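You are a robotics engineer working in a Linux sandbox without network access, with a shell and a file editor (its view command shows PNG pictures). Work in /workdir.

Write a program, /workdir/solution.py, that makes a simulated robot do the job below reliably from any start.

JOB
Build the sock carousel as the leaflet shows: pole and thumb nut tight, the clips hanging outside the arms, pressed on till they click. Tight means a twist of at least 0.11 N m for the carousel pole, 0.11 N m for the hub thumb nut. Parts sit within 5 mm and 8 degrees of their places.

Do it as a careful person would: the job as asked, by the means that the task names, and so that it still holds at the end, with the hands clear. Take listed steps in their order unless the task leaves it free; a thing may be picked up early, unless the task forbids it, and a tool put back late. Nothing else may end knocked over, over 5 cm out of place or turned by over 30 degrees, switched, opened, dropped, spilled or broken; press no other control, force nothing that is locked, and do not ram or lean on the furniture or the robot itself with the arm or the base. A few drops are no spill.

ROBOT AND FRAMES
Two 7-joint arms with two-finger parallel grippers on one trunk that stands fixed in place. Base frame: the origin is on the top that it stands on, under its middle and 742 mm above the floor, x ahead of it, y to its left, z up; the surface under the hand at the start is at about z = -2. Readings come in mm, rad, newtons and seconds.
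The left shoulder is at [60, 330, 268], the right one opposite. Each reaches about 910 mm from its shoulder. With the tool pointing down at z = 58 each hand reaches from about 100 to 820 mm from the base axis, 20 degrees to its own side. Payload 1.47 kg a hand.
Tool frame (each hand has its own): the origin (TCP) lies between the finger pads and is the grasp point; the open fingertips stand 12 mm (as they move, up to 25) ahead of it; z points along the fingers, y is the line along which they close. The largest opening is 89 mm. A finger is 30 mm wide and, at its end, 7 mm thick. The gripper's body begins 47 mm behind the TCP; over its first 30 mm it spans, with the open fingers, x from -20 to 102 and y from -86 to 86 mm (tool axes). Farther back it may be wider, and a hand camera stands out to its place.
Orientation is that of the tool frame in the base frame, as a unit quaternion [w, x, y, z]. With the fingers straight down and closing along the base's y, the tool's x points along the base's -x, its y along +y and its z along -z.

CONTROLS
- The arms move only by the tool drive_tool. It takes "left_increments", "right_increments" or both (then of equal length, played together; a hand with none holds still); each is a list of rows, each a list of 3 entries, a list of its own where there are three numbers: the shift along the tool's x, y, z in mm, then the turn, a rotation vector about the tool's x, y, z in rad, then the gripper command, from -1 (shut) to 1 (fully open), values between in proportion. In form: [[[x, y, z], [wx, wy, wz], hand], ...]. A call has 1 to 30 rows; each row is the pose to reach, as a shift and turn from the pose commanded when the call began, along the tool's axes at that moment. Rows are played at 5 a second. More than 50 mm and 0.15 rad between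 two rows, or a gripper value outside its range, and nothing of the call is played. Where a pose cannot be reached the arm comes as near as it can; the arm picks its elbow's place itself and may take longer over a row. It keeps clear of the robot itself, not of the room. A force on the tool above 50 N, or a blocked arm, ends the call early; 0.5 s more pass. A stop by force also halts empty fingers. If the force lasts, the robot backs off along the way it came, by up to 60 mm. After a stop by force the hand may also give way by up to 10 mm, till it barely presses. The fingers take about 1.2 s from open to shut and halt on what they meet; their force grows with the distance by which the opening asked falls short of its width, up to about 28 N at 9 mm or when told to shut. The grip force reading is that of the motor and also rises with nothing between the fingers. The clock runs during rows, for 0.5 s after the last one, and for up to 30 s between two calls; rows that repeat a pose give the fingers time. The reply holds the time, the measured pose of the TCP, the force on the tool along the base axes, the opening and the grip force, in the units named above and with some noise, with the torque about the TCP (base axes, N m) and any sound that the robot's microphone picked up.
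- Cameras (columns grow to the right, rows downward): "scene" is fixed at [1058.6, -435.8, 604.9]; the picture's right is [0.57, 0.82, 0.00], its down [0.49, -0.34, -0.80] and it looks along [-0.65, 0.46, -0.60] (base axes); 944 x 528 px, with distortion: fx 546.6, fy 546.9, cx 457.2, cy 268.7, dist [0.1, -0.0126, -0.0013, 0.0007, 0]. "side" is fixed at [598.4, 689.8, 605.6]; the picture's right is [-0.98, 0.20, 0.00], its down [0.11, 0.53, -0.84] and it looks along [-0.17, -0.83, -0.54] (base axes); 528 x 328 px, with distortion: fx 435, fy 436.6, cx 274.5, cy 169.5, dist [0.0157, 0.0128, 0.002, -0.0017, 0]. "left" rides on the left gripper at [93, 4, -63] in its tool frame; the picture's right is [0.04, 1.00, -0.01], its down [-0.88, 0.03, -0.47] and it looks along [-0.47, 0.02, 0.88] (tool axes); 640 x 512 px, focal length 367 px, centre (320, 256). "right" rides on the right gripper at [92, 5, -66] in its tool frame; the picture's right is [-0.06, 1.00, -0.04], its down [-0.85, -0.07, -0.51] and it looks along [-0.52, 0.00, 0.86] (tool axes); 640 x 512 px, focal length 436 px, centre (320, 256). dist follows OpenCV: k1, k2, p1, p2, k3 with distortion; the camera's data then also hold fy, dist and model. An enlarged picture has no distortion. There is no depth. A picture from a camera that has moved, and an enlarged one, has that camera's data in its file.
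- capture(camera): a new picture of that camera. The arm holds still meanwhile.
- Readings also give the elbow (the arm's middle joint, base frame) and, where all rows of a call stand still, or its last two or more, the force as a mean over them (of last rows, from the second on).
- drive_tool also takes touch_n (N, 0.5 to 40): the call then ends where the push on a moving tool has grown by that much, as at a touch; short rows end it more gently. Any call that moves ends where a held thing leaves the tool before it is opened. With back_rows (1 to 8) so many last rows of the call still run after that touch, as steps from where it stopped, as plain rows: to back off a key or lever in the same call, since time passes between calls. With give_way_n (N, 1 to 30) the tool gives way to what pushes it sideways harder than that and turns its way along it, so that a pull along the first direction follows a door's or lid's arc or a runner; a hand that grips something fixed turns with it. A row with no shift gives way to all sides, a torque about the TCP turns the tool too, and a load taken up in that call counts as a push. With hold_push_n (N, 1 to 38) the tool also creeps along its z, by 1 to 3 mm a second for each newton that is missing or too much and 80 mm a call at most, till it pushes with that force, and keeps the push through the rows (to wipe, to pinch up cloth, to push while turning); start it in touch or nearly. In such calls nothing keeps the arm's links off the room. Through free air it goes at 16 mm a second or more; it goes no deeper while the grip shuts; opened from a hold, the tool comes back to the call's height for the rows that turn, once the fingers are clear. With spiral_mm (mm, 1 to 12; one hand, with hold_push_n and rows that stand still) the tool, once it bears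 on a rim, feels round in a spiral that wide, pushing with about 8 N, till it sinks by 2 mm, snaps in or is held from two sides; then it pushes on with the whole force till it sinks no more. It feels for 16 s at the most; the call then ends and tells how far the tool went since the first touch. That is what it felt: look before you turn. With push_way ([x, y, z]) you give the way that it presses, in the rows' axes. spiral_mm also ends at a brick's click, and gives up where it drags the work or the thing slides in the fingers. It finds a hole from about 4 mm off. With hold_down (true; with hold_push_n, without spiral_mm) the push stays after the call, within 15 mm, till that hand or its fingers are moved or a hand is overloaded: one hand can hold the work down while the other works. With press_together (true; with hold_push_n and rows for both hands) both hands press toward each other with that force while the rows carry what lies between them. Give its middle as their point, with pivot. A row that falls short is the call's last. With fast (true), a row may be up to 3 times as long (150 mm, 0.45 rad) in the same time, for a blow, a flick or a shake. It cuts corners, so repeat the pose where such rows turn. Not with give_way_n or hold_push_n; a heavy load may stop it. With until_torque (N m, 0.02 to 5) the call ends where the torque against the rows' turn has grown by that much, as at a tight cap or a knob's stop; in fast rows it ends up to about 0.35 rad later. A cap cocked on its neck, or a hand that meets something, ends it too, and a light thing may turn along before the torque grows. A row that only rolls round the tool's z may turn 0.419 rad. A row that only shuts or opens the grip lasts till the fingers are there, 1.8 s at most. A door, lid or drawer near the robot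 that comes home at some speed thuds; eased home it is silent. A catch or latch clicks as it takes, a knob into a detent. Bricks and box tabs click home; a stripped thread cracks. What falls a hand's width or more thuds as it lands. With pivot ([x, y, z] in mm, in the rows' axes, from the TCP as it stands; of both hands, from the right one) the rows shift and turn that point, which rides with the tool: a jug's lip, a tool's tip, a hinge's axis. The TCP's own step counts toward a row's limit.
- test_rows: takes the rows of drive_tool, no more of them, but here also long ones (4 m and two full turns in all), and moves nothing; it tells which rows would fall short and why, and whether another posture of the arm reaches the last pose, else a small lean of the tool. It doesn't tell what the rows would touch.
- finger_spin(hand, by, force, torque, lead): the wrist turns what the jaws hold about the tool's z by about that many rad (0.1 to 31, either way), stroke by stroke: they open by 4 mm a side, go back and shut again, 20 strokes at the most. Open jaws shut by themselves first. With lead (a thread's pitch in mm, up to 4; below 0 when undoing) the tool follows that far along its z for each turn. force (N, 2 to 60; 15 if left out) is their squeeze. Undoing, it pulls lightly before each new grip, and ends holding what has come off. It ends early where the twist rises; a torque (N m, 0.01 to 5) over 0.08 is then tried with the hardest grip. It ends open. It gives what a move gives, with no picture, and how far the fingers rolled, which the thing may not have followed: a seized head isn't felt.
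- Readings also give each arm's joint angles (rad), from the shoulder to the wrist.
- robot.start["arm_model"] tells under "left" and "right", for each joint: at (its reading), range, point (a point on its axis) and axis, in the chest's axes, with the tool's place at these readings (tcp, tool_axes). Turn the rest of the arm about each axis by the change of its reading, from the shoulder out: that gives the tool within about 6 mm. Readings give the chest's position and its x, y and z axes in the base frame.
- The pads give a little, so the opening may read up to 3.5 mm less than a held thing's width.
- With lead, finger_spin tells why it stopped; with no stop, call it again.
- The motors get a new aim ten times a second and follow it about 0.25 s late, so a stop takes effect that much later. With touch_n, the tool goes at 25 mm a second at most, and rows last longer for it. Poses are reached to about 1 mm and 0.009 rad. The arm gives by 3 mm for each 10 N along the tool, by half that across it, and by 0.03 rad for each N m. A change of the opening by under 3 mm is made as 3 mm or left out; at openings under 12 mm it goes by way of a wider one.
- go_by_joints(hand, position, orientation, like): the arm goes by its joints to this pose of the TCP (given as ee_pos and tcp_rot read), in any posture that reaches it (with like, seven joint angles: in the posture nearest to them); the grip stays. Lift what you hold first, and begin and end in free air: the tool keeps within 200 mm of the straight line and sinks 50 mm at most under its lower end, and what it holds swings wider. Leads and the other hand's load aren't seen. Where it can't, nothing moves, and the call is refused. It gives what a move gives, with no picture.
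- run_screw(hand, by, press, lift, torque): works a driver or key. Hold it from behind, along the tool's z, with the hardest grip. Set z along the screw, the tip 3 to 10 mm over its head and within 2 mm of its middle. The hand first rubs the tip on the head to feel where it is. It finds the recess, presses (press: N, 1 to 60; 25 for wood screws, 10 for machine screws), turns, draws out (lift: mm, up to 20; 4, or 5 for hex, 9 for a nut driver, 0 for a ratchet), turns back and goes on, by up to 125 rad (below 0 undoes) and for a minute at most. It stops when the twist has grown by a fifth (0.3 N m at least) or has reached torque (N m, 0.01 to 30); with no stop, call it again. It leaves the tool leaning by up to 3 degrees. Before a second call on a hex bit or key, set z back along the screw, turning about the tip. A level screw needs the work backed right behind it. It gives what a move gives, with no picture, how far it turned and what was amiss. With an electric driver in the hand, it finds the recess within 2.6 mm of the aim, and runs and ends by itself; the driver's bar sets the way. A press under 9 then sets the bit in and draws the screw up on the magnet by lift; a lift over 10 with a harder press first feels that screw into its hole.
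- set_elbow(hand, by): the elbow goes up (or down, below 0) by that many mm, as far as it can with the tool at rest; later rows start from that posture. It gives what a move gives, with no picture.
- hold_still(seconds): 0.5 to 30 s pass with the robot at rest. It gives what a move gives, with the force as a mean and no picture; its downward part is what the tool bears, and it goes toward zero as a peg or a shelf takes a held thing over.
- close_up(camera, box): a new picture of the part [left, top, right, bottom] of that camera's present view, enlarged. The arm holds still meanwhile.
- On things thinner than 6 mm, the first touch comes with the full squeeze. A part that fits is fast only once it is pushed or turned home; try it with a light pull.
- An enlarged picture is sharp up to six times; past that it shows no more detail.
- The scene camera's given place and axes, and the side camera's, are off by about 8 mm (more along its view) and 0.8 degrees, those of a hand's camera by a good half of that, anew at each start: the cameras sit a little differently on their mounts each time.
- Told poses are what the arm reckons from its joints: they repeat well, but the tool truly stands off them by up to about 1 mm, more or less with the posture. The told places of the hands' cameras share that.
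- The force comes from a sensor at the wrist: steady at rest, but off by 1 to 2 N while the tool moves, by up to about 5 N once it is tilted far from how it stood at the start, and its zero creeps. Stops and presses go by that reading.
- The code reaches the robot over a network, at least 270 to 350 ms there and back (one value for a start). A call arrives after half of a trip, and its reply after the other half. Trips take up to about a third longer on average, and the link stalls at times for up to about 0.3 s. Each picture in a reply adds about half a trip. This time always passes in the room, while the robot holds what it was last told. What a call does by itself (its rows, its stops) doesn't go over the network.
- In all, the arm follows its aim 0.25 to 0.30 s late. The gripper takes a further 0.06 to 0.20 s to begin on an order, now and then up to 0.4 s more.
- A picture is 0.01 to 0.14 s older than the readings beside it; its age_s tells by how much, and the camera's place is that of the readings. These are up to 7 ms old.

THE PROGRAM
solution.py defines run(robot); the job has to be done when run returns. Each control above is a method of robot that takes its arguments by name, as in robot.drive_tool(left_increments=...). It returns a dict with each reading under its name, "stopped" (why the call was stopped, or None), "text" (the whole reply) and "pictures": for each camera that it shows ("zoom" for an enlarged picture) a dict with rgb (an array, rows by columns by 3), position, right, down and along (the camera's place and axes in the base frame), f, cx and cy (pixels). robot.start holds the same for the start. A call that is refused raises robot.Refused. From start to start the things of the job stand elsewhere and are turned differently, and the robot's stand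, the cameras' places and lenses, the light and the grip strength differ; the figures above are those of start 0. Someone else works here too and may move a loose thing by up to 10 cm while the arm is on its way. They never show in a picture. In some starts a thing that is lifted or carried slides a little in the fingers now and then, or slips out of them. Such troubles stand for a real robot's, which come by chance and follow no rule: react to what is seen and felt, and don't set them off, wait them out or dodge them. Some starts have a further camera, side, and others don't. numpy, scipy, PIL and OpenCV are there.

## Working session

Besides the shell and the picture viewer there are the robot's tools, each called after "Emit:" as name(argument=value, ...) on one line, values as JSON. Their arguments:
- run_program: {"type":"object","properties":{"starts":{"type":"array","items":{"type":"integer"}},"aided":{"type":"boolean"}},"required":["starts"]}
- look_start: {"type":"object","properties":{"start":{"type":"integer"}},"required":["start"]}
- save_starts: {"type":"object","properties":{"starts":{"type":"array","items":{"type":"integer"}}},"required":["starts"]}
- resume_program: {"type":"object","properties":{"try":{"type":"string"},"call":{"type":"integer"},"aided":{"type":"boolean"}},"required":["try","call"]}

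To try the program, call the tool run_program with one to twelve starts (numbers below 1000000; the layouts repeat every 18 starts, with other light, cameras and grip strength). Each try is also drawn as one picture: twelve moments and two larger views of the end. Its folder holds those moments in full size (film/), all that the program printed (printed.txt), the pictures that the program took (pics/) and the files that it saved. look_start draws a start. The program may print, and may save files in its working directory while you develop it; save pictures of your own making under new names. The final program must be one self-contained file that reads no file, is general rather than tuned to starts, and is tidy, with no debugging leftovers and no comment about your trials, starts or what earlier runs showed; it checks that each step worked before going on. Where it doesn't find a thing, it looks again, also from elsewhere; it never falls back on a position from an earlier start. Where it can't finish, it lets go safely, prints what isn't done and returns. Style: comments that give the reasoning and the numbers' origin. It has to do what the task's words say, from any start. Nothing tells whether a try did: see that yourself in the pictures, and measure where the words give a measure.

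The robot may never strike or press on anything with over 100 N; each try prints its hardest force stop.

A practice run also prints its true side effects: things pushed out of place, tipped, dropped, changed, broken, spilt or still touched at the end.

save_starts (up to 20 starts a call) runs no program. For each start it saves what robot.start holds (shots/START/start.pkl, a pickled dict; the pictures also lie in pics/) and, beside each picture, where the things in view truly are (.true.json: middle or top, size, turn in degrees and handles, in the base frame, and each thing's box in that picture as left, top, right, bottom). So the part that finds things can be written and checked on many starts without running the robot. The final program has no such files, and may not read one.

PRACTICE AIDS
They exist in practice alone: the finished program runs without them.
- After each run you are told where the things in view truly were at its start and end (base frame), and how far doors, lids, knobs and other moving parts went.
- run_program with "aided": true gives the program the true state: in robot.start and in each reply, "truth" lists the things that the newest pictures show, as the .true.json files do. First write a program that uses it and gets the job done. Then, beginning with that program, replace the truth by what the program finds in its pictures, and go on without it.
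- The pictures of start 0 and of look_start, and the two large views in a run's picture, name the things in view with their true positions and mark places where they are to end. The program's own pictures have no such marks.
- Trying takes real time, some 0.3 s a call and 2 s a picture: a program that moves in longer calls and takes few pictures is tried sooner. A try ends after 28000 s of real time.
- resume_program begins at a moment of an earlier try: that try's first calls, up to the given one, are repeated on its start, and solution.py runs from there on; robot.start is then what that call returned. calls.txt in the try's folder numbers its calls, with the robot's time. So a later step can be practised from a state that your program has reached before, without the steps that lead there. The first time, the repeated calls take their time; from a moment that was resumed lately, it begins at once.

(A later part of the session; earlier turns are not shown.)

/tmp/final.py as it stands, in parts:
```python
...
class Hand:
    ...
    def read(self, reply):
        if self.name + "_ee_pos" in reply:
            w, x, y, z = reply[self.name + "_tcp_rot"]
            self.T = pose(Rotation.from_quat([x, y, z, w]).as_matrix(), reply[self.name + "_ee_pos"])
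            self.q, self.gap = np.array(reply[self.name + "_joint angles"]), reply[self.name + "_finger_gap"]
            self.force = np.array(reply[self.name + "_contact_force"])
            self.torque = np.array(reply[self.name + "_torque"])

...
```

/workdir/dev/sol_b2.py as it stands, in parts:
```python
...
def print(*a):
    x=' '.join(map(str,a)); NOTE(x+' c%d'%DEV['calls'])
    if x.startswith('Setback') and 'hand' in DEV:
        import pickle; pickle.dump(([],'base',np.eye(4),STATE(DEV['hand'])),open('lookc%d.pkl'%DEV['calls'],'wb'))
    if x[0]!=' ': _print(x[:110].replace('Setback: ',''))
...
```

```bash
cd /workdir && cat src/n_build.py; cat exp/real.py; for s in 155 156 157 159 162 164 165 167 168 169 170 172; do echo "== $s"; grep -i "twist" runs/040_start$s/log.txt | cut -c1-150 | tr '\n' '|'; echo; done
```

```text
# --------------------------------------------------------------------------
# The job.
# --------------------------------------------------------------------------

def stands_safe(scene, clip):
    """Whether a clip lies flat, sits on one of the rail's pegs (38 mm apart),
    or stands on its leg with its head at the rail's edge (at y = -49)."""
    x, y, z = (inv(scene.board) @ clip.T)[:3, 3] / scene.scale
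    return z < 36 or -61 < y < -49.5 or (abs(y + 41) < 3 and abs(wrap(x - 130, 38)) < 5)


def steady(hand, clip):
    """A clip that hangs on the rail beside the pegs creeps off it and topples, right at the
    table's edge. This stands it on its leg, with its head leaning on the rail's side."""
    scene = hand.scene
    clip.tries += 1
    inspect(hand, clip)
    if stands_safe(scene, clip):
        return
    x = np.clip((inv(scene.board) @ clip.T)[0, 3] / scene.scale, 120, 330)
    # Its weight lies over the foot's inner edge, so with a lean of 3 degrees it can only fall against the rail.
    goal = scene.board @ shift(*np.multiply((x, -58, 43), scene.scale)) @ turn(EZ, -90 * DEG) @ turn(EY, -3 * DEG)
    take_to_shift(hand, clip, goal)
    for T in (shift(z=3) @ clip.T, shift(z=6) @ goal, goal):
        hand.slide(T @ inv(hand.hold), 3, touch_n=5)
    let_go(hand, "loose")
    inspect(hand, clip)
    note('  steadied', stands_safe(scene, clip), (inv(scene.board) @ clip.T)[:3, 3] / scene.scale)


def prepare(hand):
    """Steadies the clips, and brings in what lies at the very end of the arm's reach.
    There the forearm comes in low, and later on the carousel would stand in its way."""
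    scene = hand.scene
    for step in range(24):
        busy = [each for each in (hand, hand.other) if each.load is not None]
        missing = [name for name in ("cover", "nut", "clip") if scene.lacks(name) and scene.sought is None]
        shaky = [clip for clip in scene.having("clip") if clip.tries < 2 and not stands_safe(scene, clip)]
        far = [part for name in ("arm", "cover", "nut") for part in scene.having(name)
               if part.tries < 2 and norm((part.middle - hand.chain.shoulder)[:2]) > 780]
        try:
            if busy:
                set_down(busy[0], elsewhere=True)
            elif step > 18 or not (shaky or missing or far):
                return
            elif shaky:
                steady(hand, shaky[0])
            elif missing:
                search(hand, missing[0], False)
            else:
                pick_up(hand, far[0])
        except (Trouble, hand.robot.Refused) as trouble:
            print(f"Setback: {trouble}.")
    raise Trouble("a part can't be laid down")


def advance(hand, name, setbacks):
    """Takes the next step toward one more fitted part of this kind, from however things stand."""
    scene = hand.scene
    if scene.having(name, "fast"):
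        measure_carousel(hand)
    elif scene.having(name, "set"):
        (screw_tight if name in ("pole", "nut") else press_home)(hand, scene.having(name, "set")[0])
    elif hand.load is not None:
        put_on(hand)
    elif hand.other.load is not None:
        hand_over(hand.other, hand)
    elif scene.having(name, "loose") and (scene.sought == name or not scene.lacks(name)):
        pick_up(hand, next_part(hand, name))
    else:
        search(hand, name, setbacks > 2)


def recover(hand):
    """After a setback: looks at the carousel again. A held part that keeps making trouble is laid down, to be taken anew."""
    for each in (hand, hand.other):
        if each.load is not None:
            each.load.tries += 1
            if each.load.tries % 3 == 0:
                set_down(each)
    hand.other.rest()
    measure_carousel(hand)


def add_part(hand, name):
    """Fits one more part of this kind. A part takes about six steps;
    twelve setbacks with one are the limit, and a search in vain counts as four."""
    wanted, setbacks, upset = len(hand.scene.having(name, "fitted")) + 1, 0, False
    for _ in range(70):
        try:
            if upset:
                recover(hand)
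            else:
                advance(hand, name, setbacks)
            upset = False
        except (Trouble, hand.robot.Refused) as trouble:
            print(f"Setback: {trouble}.")
            setbacks, upset = setbacks + (4 if isinstance(trouble, Missing) else 1), True
            if setbacks > 12:
                raise
        if len(hand.scene.having(name, "fitted")) >= wanted:
            return
    raise Trouble(f"the {name} gets no nearer to its place")


def unfitted(scene):
    """The names of the parts that are still to be fitted, in the leaflet's order."""
    return [name for name in JOINTS for _ in range(scene.kinds[name].count - len(scene.having(name, "fitted")))]


def build(hand):
    scene = hand.scene
    for attempt in range(3):
        try:
            hand = survey(hand)
            measure_carousel(hand)
            break
        except Trouble as trouble:
            print(f"Setback: {trouble}.")
            if attempt == 2:
                raise
    prepare(hand)
    tried = False
    # There are sixteen parts, and a few may have to be fitted twice.
    for _ in range(22):
        if not unfitted(scene):
            if tried:
                return
            # Pressing on the arms' ends may have worked a thread loose, and a twist on the nut tries both.
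            scene.having("nut")[0].state, tried = "set", True
        name = unfitted(scene)[0]
        add_part(hand, name)
        note('== done', name, CLOCK())
    raise Trouble("parts keep coming off")


def run(robot):
    scene = Scene()
    right, left = Hand(robot, "right", scene), Hand(robot, "left", scene)
    right.other, left.other = left, right
    try:
        build(right)
        print("The carousel is built.")
    except (Trouble, robot.Refused) as trouble:
        print(f"Not finished: {trouble}. Not fitted: {', '.join(unfitted(scene))}.")
    for hand in (right, left):
        try:
            if hand.load is not None:
                set_down(hand)
            hand.rest()
        except (Trouble, robot.Refused) as trouble:
            print(f"The {hand.name} hand stays where it is: {trouble}.")
import time
_build=build; _survey=survey; _add=add_part
DEV['dir']=''
def NOTE(x):
    with open('log.txt','a') as f: f.write(x+'\n')
_print=print
def print(*a):
    x=' '.join(map(str,a)); NOTE(x+' c%d'%DEV['calls'])
    if x.startswith('Setback') and 'hand' in DEV:
        import pickle; pickle.dump(([],'base',np.eye(4),STATE(DEV['hand'])),open('lookc%d.pkl'%DEV['calls'],'wb'))
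    if x[0]!=' ': _print(x[:110].replace('Setback: ',''))
def survey(hand):
    DEV['hand']=hand; DEV['t0']=time.time(); DEV['hand']=_survey(hand); return DEV['hand']
_call=Hand.call
def call(self,control,**k):
    r=_call(self,control,**k); DEV['t']=r['t']
    if r['stopped'] and control!='finger_spin': print('  STOP',control,r['stopped'],self.T[:3,3].round(),self.force)
    if r.get('heard'): print('  HEARD',r['heard'])
    return r
Hand.call=call
def CLOCK(): return 't %d real %d'%(DEV['t'],time.time()-DEV['t0'])
_LOOK=LOOK; _init=Hand.__init__
class Spy:
    def __init__(s,r): s.r=r; DEV['calls']=0
    def __getattr__(s,n):
        f=getattr(s.r,n)
        if n in('start','Refused'): return f
        def g(**k):
            try: r=f(**k)
            except s.r.Refused as e:
                NOTE('  REFUSED %s %s'%(n,str(e)[:150])); raise
            DEV['calls']+=1
            if n in('capture','close_up'): DEV['truth']=r.get('truth')
            return r
        return g
NAMES={'arm hub':'hub','hub cover':'cover','carousel arm':'arm','carousel pole':'pole','hub thumb nut':'nut','sock clip':'clip'}
def LOOK(views,kind,T):
    m=apply(T,kind.shape.middle); tr=[t for t in DEV.get('truth') or [] if NAMES.get(t['name'])==kind.name]; x=''
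    if tr: t=min(tr,key=lambda t:norm(m-t['centre'])); x=' E%s %d/%d'%(np.round(m-t['centre'],1),np.arccos(np.clip(T[2,2],-1,1))/DEG+.5,t['tilt'])
    x+=''.join(' yaw%d'%t['yaw'] for t in DEV.get('truth') or [] if t['name']=='arm hub' and kind.name in('arm','clip','nut'))
    return _LOOK(views,kind,T)+' c%d'%DEV['calls']+x
_run0=run
def run(robot): _run0(Spy(robot))
== 155
  spin the twist at the wrist rose to the torque asked for [-0.4 -0.4 -5.2] dq 0.00 0.01 -0.00 0.01 0.01 -0.01 q7 -1.51 0.96|    twist 0.14 0.16 0.08 0.16 0.16 0.19 0.11 0.21 0.07 0.13 0.16 0.19 0.20 0.18 0.15 0.18 0.21 0.20 [-0.2 0.2 5.7]|  spin the twist at the wrist rose to the torque asked for [-1.0 0.1 -6.4] dq 0.07 -0.02 -0.07 0.04 -0.00 -0.04 q7 -1.61 0.96|    twist 0.11 0.13 0.13 0.16 0.18 0.22 0.24 0.25 [0.0 0.5 7.1]|  spin the twist at the wrist rose to the torque asked for [-0.9 0.4 0.5] dq 0.00 -0.01 -0.00 0.01 0.00 -0.00 q7 -1.60 -1.61|    twist 0.26 0.28 0.31 0.34 0.36 [-1.0 0.3 9.0]|
== 156
  spin the twist at the wrist rose to the torque asked for [-0.0 0.2 -4.7] dq 0.01 0.02 -0.01 -0.01 0.00 0.01 q7 -1.47 0.87|    twist 0.18 0.17 0.11 0.14 0.16 0.19 0.18 0.17 0.14 0.15 0.15 0.18 0.13 0.13 0.17 0.19 0.19 0.16 [0.0 -0.8 4.5]|  spin the twist at the wrist rose to the torque asked for [-0.2 -0.7 -7.0] dq -0.19 0.01 0.17 0.02 0.05 -0.02 q7 -1.61 -0.11|    twist 0.09 0.10 0.13 0.16 0.17 0.17 0.11 0.18 0.19 0.21 0.23 [0.3 -0.1 6.6]|  spin the twist at the wrist rose to the torque asked for [-0.1 0.2 0.1] dq -0.00 -0.00 0.00 0.00 0.00 -0.00 q7 -1.60 -1.60|    twist 0.22 0.21 0.15 0.11 0.22 [0.0 0.0 7.0]|
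== 157
  spin the twist at the wrist rose to the torque asked for [0.7 -0.5 -5.3] dq 0.07 0.02 -0.07 -0.01 0.01 0.01 q7 -1.40 -0.66|    twist 0.13 0.16 0.11 0.15 0.17 0.18 0.19 0.19 0.16 0.14 0.17 0.22 0.16 0.13 0.12 0.19 0.20 0.15 [-0.3 -0.2 5.7]|  spin the twist at the wrist rose to the torque asked for [0.8 -0.6 -9.0] dq -0.09 0.02 0.08 0.01 0.02 -0.01 q7 -1.67 0.65|    twist 0.09 0.06 0.08 0.09 0.09 0.09 0.11 0.12 0.15 0.17 0.19 0.20 0.25 [0.8 0.3 7.3]|  spin the twist at the wrist rose to the torque asked for [-0.2 0.2 0.1] dq 0.00 -0.00 0.00 0.00 0.00 -0.00 q7 -1.66 -1.65|    twist 0.20 0.24 0.28 0.31 0.30 [0.7 -0.2 7.9]|
== 159
  spin the twist at the wrist rose to the torque asked for [-0.6 -0.2 -6.3] dq -0.09 0.01 0.09 0.00 -0.01 0.00 q7 -1.74 0.71|    twist 0.18 0.19 0.18 0.22 0.18 [0.0 0.2 7.9]|  spin the twist at the wrist rose to the torque asked for [-0.5 -0.1 -7.2] dq -0.11 -0.00 0.11 0.02 0.00 -0.03 q7 -1.77 -0.07|    twist 0.11 0.13 0.17 0.17 0.21 0.25 0.26 [-0.3 -0.5 8.3]|  spin the twist at the wrist rose to the torque asked for [-0.1 -0.3 -0.2] dq -0.00 0.00 0.00 -0.00 -0.00 0.00 q7 -1.77 -1.75|    twist 0.26 0.32 0.33 0.36 0.39 [-0.6 -0.8 6.7]|
== 162
  spin the twist at the wrist rose to the torque asked for [-0.1 0.1 -5.0] dq -0.24 0.00 0.25 0.02 -0.03 -0.03 q7 -1.75 0.46|    twist 0.14 0.15 0.13 0.18 0.20 0.18 0.18 0.14 0.15 0.19 0.20 0.16 0.14 0.17 0.21 0.18 0.15 0.15 [0.3 -0.1 4.5]|  spin the twist at the wrist rose to the torque asked for [0.9 -0.2 -9.1] dq -0.27 0.02 0.27 0.01 -0.01 -0.01 q7 -1.71 -0.41|    twist 0.08 0.09 0.04 -0.02 0.16 0.18 0.21 0.23 0.22 [0.6 -0.2 7.8]|  spin the twist at the wrist rose to the torque asked for [0.4 0.2 0.3] dq -0.00 0.00 0.01 0.00 0.00 -0.00 q7 -1.71 -1.71|    twist 0.26 0.26 0.34 0.31 0.29 [0.1 1.4 6.0]|
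== 164
  spin the twist at the wrist rose to the torque asked for [0.7 0.4 -4.7] dq -0.06 0.01 0.06 0.00 -0.02 -0.01 q7 -1.63 0.50|    twist 0.12 0.15 0.15 0.18 0.13 0.20 0.14 0.13 0.16 0.18 0.19 0.09 0.13 0.15 0.18 0.17 0.13 0.17 [1.1 -0.4 4.6]|  spin the twist at the wrist rose to the torque asked for [1.0 0.8 -8.9] dq 0.10 0.01 -0.10 0.01 0.00 -0.02 q7 -1.35 1.23|    twist 0.09 0.10 0.12 0.15 0.16 0.19 0.22 0.23 [1.4 -0.4 7.3]|  spin the twist at the wrist rose to the torque asked for [0.2 -0.4 0.3] dq 0.00 0.00 0.00 0.00 0.00 0.00 q7 -1.35 -1.33|    twist 0.17 0.19 0.15 0.09 0.23 0.24 [0.1 0.2 7.0]|
== 165
  spin the twist at the wrist rose to the torque asked for [-0.1 -0.2 -5.3] dq 0.04 0.02 -0.04 -0.01 -0.01 0.01 q7 -1.50 0.20|    twist 0.13 0.17 0.17 0.20 0.20 0.13 0.12 0.17 0.14 0.13 0.12 0.14 0.16 0.20 0.16 0.13 0.18 0.16 [0.1 -0.4 4.1]|  spin the twist at the wrist rose to the torque asked for [-0.6 -0.6 -5.9] dq -0.02 -0.00 0.01 0.02 0.00 -0.02 q7 -1.66 -0.20|    twist 0.08 0.11 0.14 0.14 0.16 0.19 0.23 0.20 [-0.4 0.2 7.0]|  spin the twist at the wrist rose to the torque asked for [-0.3 -0.4 0.4] dq 0.00 -0.00 0.00 0.00 0.00 0.00 q7 -1.67 -1.66|    twist 0.21 0.26 0.28 0.32 0.31 [1.7 -0.5 7.0]|
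== 167
  spin the twist at the wrist rose to the torque asked for [-0.4 -0.1 -4.9] dq -0.06 -0.01 0.07 0.03 -0.01 -0.04 q7 -1.57 0.43|    twist 0.15 0.14 0.13 0.18 0.18 0.20 [1.1 -1.0 7.3]|  spin the twist at the wrist rose to the torque asked for [0.3 0.2 -7.4] dq -0.09 -0.00 0.10 0.02 -0.02 -0.03 q7 -1.80 1.08|    twist 0.09 0.09 0.09 0.12 0.16 0.19 0.16 0.19 0.22 [-0.8 -0.3 8.3]|  spin the twist at the wrist rose to the torque asked for [0.1 0.4 0.1] dq 0.00 0.00 0.00 -0.00 -0.00 0.00 q7 -1.80 -1.77|    twist 0.21 0.18 0.21 0.25 0.24 [0.3 -0.2 7.1]|
== 168
  spin the twist at the wrist rose to the torque asked for [-0.4 -0.2 -6.4] dq -0.03 0.01 0.04 0.00 -0.01 -0.01 q7 -1.84 -0.72|    twist 0.12 0.15 0.17 0.18 0.20 0.19 0.15 0.13 0.17 0.13 0.13 0.04 0.16 0.19 0.21 0.15 0.14 0.16 [0.2 -1.0 4.2]|  spin the twist at the wrist rose to the torque asked for [-0.1 0.2 -9.9] dq -0.06 0.00 0.05 0.03 0.02 -0.03 q7 -1.76 0.49|    twist 0.09 0.10 0.11 0.14 0.14 0.18 0.11 0.19 0.23 [0.6 0.3 7.7]|  spin the twist at the wrist rose to the torque asked for [-0.4 0.1 0.1] dq 0.00 0.00 0.00 0.00 0.00 -0.00 q7 -1.76 -1.75|    twist 0.16 0.15 0.21 0.22 0.25 [-0.4 0.0 7.7]|
== 169
  spin the twist at the wrist rose to the torque asked for [-0.9 0.3 -6.7] dq 0.07 -0.00 -0.07 0.03 -0.00 -0.03 q7 -1.63 1.33|    twist 0.15 0.14 0.11 0.14 0.18 0.18 0.17 0.19 0.14 0.12 0.18 0.21 0.18 0.13 0.17 0.21 0.18 0.15 [1.8 -0.4 3.9]|  spin the twist at the wrist rose to the torque asked for [-0.1 0.3 -9.4] dq 0.04 0.01 -0.04 0.02 -0.02 -0.02 q7 -1.81 0.33|    twist 0.12 0.15 0.12 0.19 0.21 0.22 [0.5 0.3 7.9]|  spin the twist at the wrist rose to the torque asked for [-0.3 -0.1 -0.1] dq 0.00 0.00 0.00 0.00 -0.00 0.00 q7 -1.82 -1.81|    twist 0.26 0.31 0.32 0.35 0.39 [1.0 0.2 7.3]|
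== 170
  spin the twist at the wrist rose to the torque asked for [0.1 0.0 -5.1] dq 0.24 0.02 -0.23 0.00 -0.03 -0.00 q7 -1.37 -0.78|    twist 0.11 0.13 0.15 0.16 0.19 0.18 0.20 0.16 0.13 0.15 0.15 0.20 0.18 0.15 0.16 0.19 0.20 0.15 [0.3 0.3 4.1]|  spin the twist at the wrist rose to the torque asked for [-0.3 0.1 -8.1] dq 0.31 0.01 -0.30 0.02 -0.05 -0.03 q7 -1.45 -0.17|    twist 0.13 0.11 0.17 0.19 0.18 0.22 0.24 [-0.1 0.4 7.1]|  spin the twist at the wrist rose to the torque asked for [0.3 0.2 -0.2] dq 0.01 0.00 -0.01 -0.00 0.00 0.01 q7 -1.45 -1.44|    twist 0.22 0.26 0.33 0.32 0.29 [-0.3 0.7 7.4]|
== 172
  spin the twist at the wrist rose to the torque asked for [-0.0 -0.2 -1.1] dq -0.19 0.01 0.17 0.00 0.05 -0.00 q7 -1.78 -0.82|    twist 0.14 0.14 0.13 0.15 0.17 0.19 0.18 0.17 0.16 0.13 0.18 0.19 0.09 0.13 0.15 0.18 0.14 0.16 [0.0 0.3 4.7]|  spin the twist at the wrist rose to the torque asked for [-0.1 0.1 -1.4] dq -0.52 -0.09 0.45 -0.00 0.18 0.03 q7 -1.43 1.13|  spin the twist at the wrist rose to the torque asked for [0.1 -0.3 0.4] dq -0.00 -0.00 0.00 0.00 0.00 -0.00 q7 -1.44 -1.35|    twist 0.10 0.11 0.16 0.18 0.20 0.22 0.26 [1.0 -0.5 7.1]|  spin the twist at the wrist rose to the torque asked for [-0.1 0.3 0.6] dq 0.01 -0.00 -0.00 0.00 -0.00 -0.00 q7 -1.44 -1.43|    twist 0.25 0.27 0.36 0.33 0.34 [1.3 -0.7 7.3]|
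```

```bash
cd /workdir && cat src/*_*.py | grep -v '^ *note(' > final.py && python3 -m py_compile final.py && wc final.py && grep -n "note(\|LOOK\|CLOCK\|DEV\|truth\|pickle\|open(" final.py; cat > dev/lint.py <<'EOF'
import ast,sys,builtins,re
src=open(sys.argv[1]).read(); t=ast.parse(src)
loads={n.id for n in ast.walk(t) if isinstance(n,ast.Name) and isinstance(n.ctx,ast.Load)}
attrs={n.attr for n in ast.walk(t) if isinstance(n,ast.Attribute) and isinstance(n.ctx,ast.Load)}
top=set()
for n in t.body:
    if isinstance(n,(ast.FunctionDef,ast.ClassDef)): top.add(n.name)
    elif isinstance(n,(ast.Import,ast.ImportFrom)):
        for a in n.names: top.add((a.asname or a.name).split('.')[0])
    else:
        for m in ast.walk(n):
            if isinstance(m,ast.Name) and isinstance(m.ctx,ast.Store): top.add(m.id)
print('unused top',sorted(top-loads))
for c in ast.walk(t):
    if isinstance(c,ast.ClassDef):
        for f in c.body:
            if isinstance(f,ast.FunctionDef) and f.name not in attrs and not f.name.startswith('__'): print('unused method',c.name,f.name)
st={n.attr for n in ast.walk(t) if isinstance(n,ast.Attribute) and isinstance(n.ctx,ast.Store)}
print('attrs stored only',sorted(st-attrs))
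def fn(f,outer):
    s={m.id for m in ast.walk(f) if isinstance(m,ast.Name) and isinstance(m.ctx,ast.Store)}
    a={m.arg for m in ast.walk(f) if isinstance(m,ast.arg)}
    d={m.name for m in ast.walk(f) if isinstance(m,ast.FunctionDef) and m is not f}|{m.name for m in ast.walk(f) if isinstance(m,ast.ExceptHandler) and m.name}
    l={m.id for m in ast.walk(f) if isinstance(m,ast.Name) and isinstance(m.ctx,ast.Load)}
    u=(s|a|d)-l-{'_','self'}
    if u: print('unused in',f.name,u)
    und=l-s-a-d-top-set(dir(builtins))
    if und: print('UNDEFINED in',f.name,und)
for n in t.body:
    if isinstance(n,ast.FunctionDef): fn(n,None)
    if isinstance(n,ast.ClassDef):
        for f in n.body:
            if isinstance(f,ast.FunctionDef): fn(f,n)
print('max line',max(map(len,src.splitlines())), 'while:',[n.lineno for n in ast.walk(t) if isinstance(n,ast.While)])
EOF
python3 dev/lint.py final.py
```

```text
  2688  18091 135555 final.py
unused top ['run']
unused method View on_level
attrs stored only []
unused in put_on {'part'}
max line 139 while: [1062]
```

```bash
cd /workdir && cat src/a_geom.py src/b_solids.py src/c_kin.py src/d_view.py | grep -v '^ *note('
```

```text
import itertools
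from collections import namedtuple

import cv2
import numpy as np
from scipy import ndimage
from scipy.optimize import least_squares
from scipy.spatial.transform import Rotation

# --------------------------------------------------------------------------
# Geometry. Poses are 4 x 4 matrices in the base frame; mm and rad throughout.
# --------------------------------------------------------------------------

EX, EY, EZ = np.eye(3)
DEG = np.pi / 180


def unit(v):
    v = np.asarray(v, float)
    return v / np.maximum(np.linalg.norm(v, axis=-1, keepdims=True), 1e-12)


def norm(v):
    return np.linalg.norm(v, axis=-1)


def rot(vec):
    return cv2.Rodrigues(np.asarray(vec, float))[0]


def rotvec(R):
    return Rotation.from_matrix(R).as_rotvec()


def pose(R=None, p=(0, 0, 0)):
    T = np.eye(4)
    if R is not None:
        T[:3, :3] = R
    T[:3, 3] = p
    return T


def shift(x=0.0, y=0.0, z=0.0):
    return pose(None, (x, y, z))


def turn(axis, angle):
    return pose(rot(np.asarray(axis, float) * angle))


def inv(T):
    return pose(T[:3, :3].T, -T[:3, :3].T @ T[:3, 3])


def apply(T, points):
    return np.asarray(points, float) @ T[:3, :3].T + T[:3, 3]


def frame(p, z, x):
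    """The pose at p with this z axis and its x axis as near to x as can be."""
    z = unit(z)
    y = np.cross(z, x)
    if norm(y) < 1e-6:
        y = np.cross(z, np.roll(x, 1) + 0.1)
    y = unit(y)
    return pose(np.column_stack([np.cross(y, z), y, z]), p)


def heading(angle, elevation=0.0):
    return np.array([np.cos(angle) * np.cos(elevation),
                     np.sin(angle) * np.cos(elevation), np.sin(elevation)])


def azimuth(v):
    return np.arctan2(v[1], v[0])


def wrap(angle, period=2 * np.pi):
    return (angle + period / 2) % period - period / 2


def apart(A, B):
    """Distance and angle between two poses."""
    return norm(A[:3, 3] - B[:3, 3]), norm(rotvec(A[:3, :3].T @ B[:3, :3]))


def close_to(A, B, distance, angle):
    return np.less(apart(A, B), (distance, angle)).all()


def between(A, B, t):
    w = rotvec(A[:3, :3].T @ B[:3, :3])
    return pose(A[:3, :3] @ rot(w * t), A[:3, 3] + t * (B[:3, 3] - A[:3, 3]))


def nudged(T, step):
    """T after a small shift (step[:3]) and turn (step[3:6]) in its own axes."""
    return T @ pose(rot(step[3:6]), step[:3])


# --------------------------------------------------------------------------
# Solids: boxes and cylinders stand for every part, fixture and gripper, both
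# for keeping clear of them and for matching their edges in the pictures.
# --------------------------------------------------------------------------

class Solid:
    """A box, or a cylinder round its z axis, with rounded edges. A hole has no bulk: only its rims are seen."""

    def __init__(self, T, half, round_=False, fillet=0.0, hole=False):
        self.T, self.half = T, np.asarray(half, float)
        self.round, self.fillet, self.hole = round_, fillet, hole
        reach = np.abs(T[:3, :3]) @ self.half
        self.low, self.high = T[:3, 3] - reach, T[:3, 3] + reach

    def placed(self, T):
        return Solid(T @ self.T, self.half, self.round, self.fillet, self.hole)

    def scaled(self, s):
        return Solid(pose(self.T[:3, :3], self.T[:3, 3] * s), self.half * s, self.round, self.fillet * s, self.hole)

    def distance(self, points):
        """Signed distance of points from the surface."""
        p = np.abs((points - self.T[:3, 3]) @ self.T[:3, :3])
        if self.round:
            d = np.stack([np.hypot(p[..., 0], p[..., 1]), p[..., 2]], -1) - self.half[1:]
        else:
            d = p - self.half
        return norm(np.maximum(d, 0)) + np.minimum(d.max(-1), 0)

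    def hides(self, points, eye, grow=0.0):
        """Which of the lines of sight from the points to the eye pass through the solid."""
        R, half = self.T[:3, :3], np.maximum(self.half + grow, 0.01)
        start, way = (points - self.T[:3, 3]) @ R, (eye - points) @ R
        way = np.where(np.abs(way) < 1e-9, 1e-9, way)
        a, b = (-half - start) / way, (half - start) / way
        enter, leave = np.minimum(a, b).max(1), np.maximum(a, b).min(1)
        if self.round:
            qa = (way[:, :2] ** 2).sum(1)
            qb = (way[:, :2] * start[:, :2]).sum(1)
            root = np.sqrt(np.maximum(qb ** 2 - qa * ((start[:, :2] ** 2).sum(1) - half[0] ** 2), 0))
            enter, leave = np.maximum(enter, (-qb - root) / qa), np.minimum(leave, (-qb + root) / qa)
        return np.maximum(enter, 0) < np.minimum(leave, 1)

    def balls(self, largest, spacing=1.5):
        """Balls (x, y, z, radius) that line the surface from inside."""
        r = min(largest, self.half.min())
        core = self.half - r
        ticks = [np.linspace(-c, c, int(np.ceil(2 * c / (spacing * r) - 1e-6)) + 1) for c in core]
        p = np.stack(np.meshgrid(*ticks, indexing="ij"), -1).reshape(-1, 3)
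        p = p[(np.abs(p) > core - 1e-6).any(1)]
        if self.round:
            p[:, :2] *= (np.abs(p[:, :2]).max(1) / np.maximum(norm(p[:, :2]), 1e-9))[:, None]
        return np.column_stack([apply(self.T, p), np.full(len(p), r)])


def box(x, y, z, fillet=0.0, hole=False):
    """A box from three spans, each (from, to) or a width centred on zero."""
    spans = np.array([sorted(s) if np.ndim(s) else (-s / 2, s / 2) for s in (x, y, z)], float)
    return Solid(shift(*spans.mean(1)), np.diff(spans)[:, 0] / 2, False, fillet, hole)


def rod(diameter, z, fillet=0.0, hole=False):
    return Solid(shift(z=np.mean(z)), (diameter / 2, diameter / 2, abs(z[1] - z[0]) / 2), True, fillet, hole)


def placed(solids, T):
    return [s.placed(T) for s in solids if not s.hole]


def carried(balls, poses):
    """The balls (n, 4) at each of the poses (m, 4, 4), as (m, n, 4)."""
    poses = np.asarray(poses)
    out = np.empty((len(poses), len(balls), 4))
    out[..., :3] = balls[:, :3] @ poses[:, :3, :3].transpose(0, 2, 1) + poses[:, None, :3, 3]
    out[..., 3] = balls[:, 3]
    return out


def room(balls, solids, enough=20.0):
    """For each set of balls in (m, n, 4): its least distance from the solids, capped at enough."""
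    least = np.full(len(balls), float(enough))
    if balls.size == 0:
        return least
    centre, radius = balls[..., :3], balls[..., 3]
    low = (centre - radius[..., None]).min(1) - enough
    high = (centre + radius[..., None]).max(1) + enough
    for s in solids:
        near = np.flatnonzero(((low < s.high) & (high > s.low)).all(1))
        if len(near):
            least[near] = np.minimum(least[near], (s.distance(centre[near]) - radius[near]).min(1))
    return least


def room_between(a, b):
    """Least distance between the balls a (m, n, 4) and b (m or 1, k, 4), for each of the m."""
    pa, pb = a[..., :3], b[..., :3]
    square = (pa ** 2).sum(-1)[:, :, None] + (pb ** 2).sum(-1)[:, None] - 2 * pa @ pb.transpose(0, 2, 1)
    return (np.sqrt(np.maximum(square, 0)) - a[:, :, None, 3] - b[:, None, :, 3]).min((1, 2))


# --------------------------------------------------------------------------
# The robot's own shape and kinematics.
# --------------------------------------------------------------------------

FULL_GAP = 89.0

# Balls round the links of an arm that stands straight up (all joints zero),
# from its shoulder: (joints before it, x, y, z, radius), sized from pictures.
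LINK_BALLS = np.array([
    (0, 0, 0, -260, 50), (0, 0, 0, -215, 50), (0, 0, 0, -170, 50), (0, 0, 0, -125, 50),
    (1, 0, 0, -70, 54), (1, 0, 20, 0, 52), (1, 0, -45, 0, 54),
    (2, 0, -40, 65, 52), (2, 0, -15, 125, 54),
    (3, 0, 0, 185, 49), (3, 25, -15, 240, 54), (3, 52, -45, 293, 52), (4, 52, 25, 293, 48),
    (4, 15, 20, 350, 50), (4, -25, 5, 405, 50),
    (5, -25, 0, 460, 44), (5, -25, 0, 515, 44), (5, -25, 35, 575, 40), (5, -25, 45, 635, 42),
    (6, -30, -15, 635, 44), (6, -101, 0, 610, 44), (6, -101, 0, 665, 44), (7, -101, 0, 720, 43)], float)


# The robot itself stops a hand about 30 mm short of any link, and twice as far
# from the other arm's stand and shoulder, so for each other the links count as thicker.
BERTH = np.array([0, 0, 0, 21.0])
WIDE_BERTH = BERTH + np.outer(LINK_BALLS[:, 0] <= 3, (0, 0, 0, 36))


def tip_reach(gap):
    """How far the fingertips stand ahead of the TCP. The fingers swing on 55 mm
    links: 12 mm when open, and the full 25 mm at an opening of 18 mm."""
    return np.sqrt(55.0 ** 2 - (gap / 2 - 9.0) ** 2) - 29.9


def finger_solids(gap):
    tip, y = tip_reach(gap), gap / 2
    solids = []
    for side in (-1, 1):
        solids += [box(31, (side * y, side * (y + 7)), (tip - 40, tip), 1.5),
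                   box(15, (side * (y + 6), side * (y + 12)), (tip - 40, tip - 8)),
                   box(31, (side * (y + 1), side * (y + 22)), (tip - 56, tip - 38)),
                   box(31, (side * (y + 10), side * (y + 36)), (tip - 72, tip - 46)),
                   box(16, (side * 20, side * (54 + 0.36 * gap)), (-92, tip - 60))]
    return solids


def palm_solids(camera):
    """The gripper's body and, round the given place of its lens, the camera with its bracket."""
    return [box(52, 100, (-80, -47)), box(72, 98, (-135, -75)), box((-55, -30), 33, (-119, -80)),
            box(28, 28, (-28, 2)).placed(camera), box((10, 68), 12, (-28, -14)).placed(camera @ turn(EZ, np.pi / 2))]


class Chain:
    """One arm's kinematics, from the joint axes that the robot tells at the start."""

    def __init__(self, model, chest):
        self.lo, self.hi = np.array(model["range"]).T
        self.point, self.axis = apply(chest, model["point"]), unit(np.array(model["axis"]) @ chest[:3, :3].T)
        x, _, z = np.array(model["tool_axes"])
        self.tool = chest @ frame(model["tcp"], z, x)
        # Refer everything to the posture with all joints at zero.
        G = self.links(-np.array([model["at"]]))[0]
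        self.point = np.array([apply(G[i], self.point[i]) for i in range(7)])
        self.axis = np.array([G[i, :3, :3] @ self.axis[i] for i in range(7)])
        self.tool = G[7] @ self.tool
        self.shoulder = self.point[0]

    def links(self, Q):
        """For postures (m, 7): how the stand and each of the seven links are displaced, (m, 8, 4, 4)."""
        K = np.cross(np.eye(3)[None], self.axis[:, None])
        R = np.eye(3) + np.sin(Q)[..., None, None] * K + (1 - np.cos(Q))[..., None, None] * (K @ K)
        G = np.tile(np.eye(4), (len(Q), 8, 1, 1))
        G[:, 1:, :3, :3] = R
        G[:, 1:, :3, 3] = self.point - (R @ self.point[..., None])[..., 0]
        for i in range(2, 8):
            G[:, i] = G[:, i - 1] @ G[:, i]
        return G

    def tcp(self, Q):
        return self.links(np.atleast_2d(Q))[:, 7] @ self.tool

    def to_wrist(self, tools):
        """From the shoulder to the wrist, which lies 247 mm behind the TCP."""
        return tools[..., :3, 3] - 247 * tools[..., :3, 2] - self.shoulder

    def balls(self, Q):
        G = self.links(np.atleast_2d(Q))[:, LINK_BALLS[:, 0].astype(int)]
        out = np.empty(G.shape[:2] + (4,))
        out[..., :3] = (G[..., :3, :3] @ (LINK_BALLS[:, 1:4] + self.shoulder)[..., None])[..., 0] + G[..., :3, 3]
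        out[..., 3] = LINK_BALLS[:, 4]
        return out

    def solve(self, goals, Q, relax=0.0, steps=24, margin=0.1):
        """Damped least squares from the postures Q to the tool poses. With relax, the spare freedom
        draws the elbow up. Returns the postures and which of them reach, off the joints' stops."""
        Q = np.array(Q, float)
        for step in range(steps):
            G = self.links(Q)
            T = G[:, 7] @ self.tool
            # A length of 300 mm counts like one radian.
            error = np.hstack([(goals[..., :3, 3] - T[:, :3, 3]) / 300,
                               rotvec(goals[..., :3, :3] @ T[:, :3, :3].transpose(0, 2, 1))])
            if step == steps - 1 or (not relax and np.abs(error).max() < 2e-4):
                break
            axes = (G[:, :7, :3, :3] @ self.axis[..., None])[..., 0]
            points = (G[:, :7, :3, :3] @ self.point[..., None])[..., 0] + G[:, :7, :3, 3]
            Jt = np.concatenate([np.cross(axes, T[:, None, :3, 3] - points) / 300, axes], 2)
            J = Jt.transpose(0, 2, 1)
            wish = np.zeros_like(Q)
            if relax and step < steps - 6:
                wish = relax * (np.clip(Q, self.lo + 0.45, self.hi - 0.45) - Q) * 3
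                wish[:, 2] -= relax * Q[:, 2]
            rest = error[..., None] - J @ wish[..., None]
            move = wish + (Jt @ np.linalg.solve(J @ Jt + 4e-4 * np.eye(6), rest))[..., 0]
            Q += move / np.maximum(np.abs(move).max(1, keepdims=True) / 0.6, 1)
            if relax:
                Q[:, ::2] = wrap(Q[:, ::2])
            Q[:, 1::2] = np.clip(Q[:, 1::2], self.lo[1::2], self.hi[1::2])
            # The elbow is straight at 0.4 rad; stay on the bent side of that.
            Q[:, 3] = np.maximum(Q[:, 3], 0.62)
        inside = ((Q > self.lo + margin) & (Q < self.hi - margin)).all(1)
        return Q, inside & (np.abs(error).max(1) < 2e-3)

    def postures(self, goals):
        """For each of the tool poses: the postures that reach it, the most comfortable first."""
        goals = np.asarray(goals)
        seeds = np.array([(0, 0, 0, 1.7, 0, 1.3, 0), (0, 0, 0, 1.7, 1.5, 1.3, 0), (0, 0, 0, 1.7, -1.5, 1.3, 0),
                          (0, 0, 0, 1.7, 0, -0.8, 0), (0.9, 0, -0.9, 1.9, 0, 1.3, 0), (-0.9, 0, 0.9, 1.9, 0, 1.3, 0)])
        wrist = self.to_wrist(goals)
        Q = np.tile(seeds, (len(goals), 1, 1))
        Q[..., 0] += (np.arctan2(wrist[:, 1], wrist[:, 0]) * self.axis[0, 2])[:, None]
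        Q, goal = Q.reshape(-1, 7), np.repeat(goals, len(seeds), 0)
        roll = self.tcp(Q)[:, :3, :3].transpose(0, 2, 1) @ goal[:, :3, :3]
        Q[:, 6] = np.arctan2(roll[:, 1, 0] - roll[:, 0, 1], roll[:, 0, 0] + roll[:, 1, 1]) * self.axis[6, 2]
        Q, good = self.solve(goal, Q, relax=0.15)
        found = []
        for some, ok in zip(Q.reshape(len(goals), -1, 7), good.reshape(len(goals), -1)):
            distinct = []
            for q in sorted(some[ok], key=self.strain):
                if all(np.abs(q - other).max() > 0.25 for other in distinct):
                    distinct.append(q)
            found.append(distinct)
        return found

    def strain(self, q):
        """How poor a posture is: near a stop, elbow swung out, elbow or wrist nearly straight."""
        near_stop = np.maximum(0.5 - np.minimum(q - self.lo, self.hi - q), 0)
        return (8 * (near_stop ** 2).sum() + 0.3 * q[2] ** 2 + 0.05 * q[4] ** 2
                + 4 * max(1.0 - q[3], 0) ** 2 + 4 * max(0.45 - abs(q[5]), 0) ** 2)


# --------------------------------------------------------------------------
# Pictures.
# --------------------------------------------------------------------------

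class View:
    """A picture. fix corrects the camera's told place, and white is how it renders grey."""

    def __init__(self, picture, fix=None, white=1.0, blockers=()):
        self.white, self.blockers = white, list(blockers)
        self.f, self.centre = picture["f"], np.array([picture["cx"], picture["cy"]])
        self.rgb = np.ascontiguousarray(picture["rgb"], np.uint8)
        self.size = np.array(self.rgb.shape[1::-1])
        self.told = frame(picture["position"], picture["along"], picture["right"])
        self.T = self.told if fix is None else self.told @ fix
        self.levels, self.unblocked = {}, None

    @property
    def eye(self):
        return self.T[:3, 3]

    def project(self, points):
        p = (np.asarray(points, float) - self.eye) @ self.T[:3, :3]
        return p[..., :2] / np.maximum(p[..., 2:], 1.0) * self.f + self.centre

    def px_per_mm(self, point):
        return self.f / max((point - self.eye) @ self.T[:3, 2], 20.0)

    def ray(self, pixels):
        p = (np.asarray(pixels, float) - self.centre) / self.f
        return unit(p @ self.T[:3, :2].T + self.T[:3, 2])

    def on_level(self, pixels, z):
        ray = self.ray(pixels)
        return self.eye + ray * (z - self.eye[2]) / np.minimum(ray[..., 2:], -1e-3)

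    def contains(self, pixels, border=0):
        return ((pixels >= border) & (pixels < self.size - 1 - border)).all(-1)

    def shows(self, points, others=(), border=0):
        """Which points lie in the picture with no gripper or other solid in front."""
        points = np.atleast_2d(points)
        return self.contains(self.project(points), border) & ~hidden(points, self.eye, [*self.blockers, *others], 0.8)

    def sample(self, pixels, level=0):
        """Colours at the pixels (n, m, 2), from the picture halved that many times."""
        if level not in self.levels:
            image = self.rgb
            for _ in range(level):
                image = cv2.pyrDown(image)
            self.levels[level] = cv2.GaussianBlur(image.astype(np.uint16) * 256, (0, 0), 0.8)
        where = (pixels / 2 ** level).astype(np.float32)
        colours = cv2.remap(self.levels[level], where, None, cv2.INTER_LINEAR, borderMode=cv2.BORDER_REPLICATE)
        return colours.astype(np.float32) / np.float32(256 * self.white)

    def clear_at(self, pixels):
        """1 for the pixels (n, m, 2) that lie in the picture beside the grippers, else 0."""
        if self.unblocked is None:
            coarse = np.dstack(np.meshgrid(*(np.arange(0, n, 8) for n in self.size)))
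            blocked = hidden(self.eye + 2000 * self.ray(coarse.reshape(-1, 2)), self.eye, self.blockers, 2.0)
            self.unblocked = np.float32(~blocked.reshape(coarse.shape[:2]))
        return np.float32(cv2.remap(self.unblocked, np.float32(pixels / 8), None, cv2.INTER_LINEAR) > 0.99)


def grey_point(views):
    """Floor, table and leaflet are grey or white, so the middle tint of the dull pixels is the light's."""
    pixels = np.vstack([view.rgb[::4, ::4].reshape(-1, 3) for view in views]).astype(float)
    pixels = pixels[(pixels.min(1) > 50) & (pixels.max(1) < 245) & (pixels.max(1) < 1.4 * pixels.min(1))]
    return np.median(pixels / pixels.mean(1, keepdims=True), 0) if len(pixels) else 1.0


def hidden(points, eye, solids, grow=0.0):
    out = np.zeros(len(points), bool)
    if len(points):
        low, high = np.minimum(points.min(0), eye), np.maximum(points.max(0), eye)
        for s in solids:
            if not s.hole and (s.low < high).all() and (s.high > low).all():
                out |= s.hides(points, eye, grow)
    return out
```

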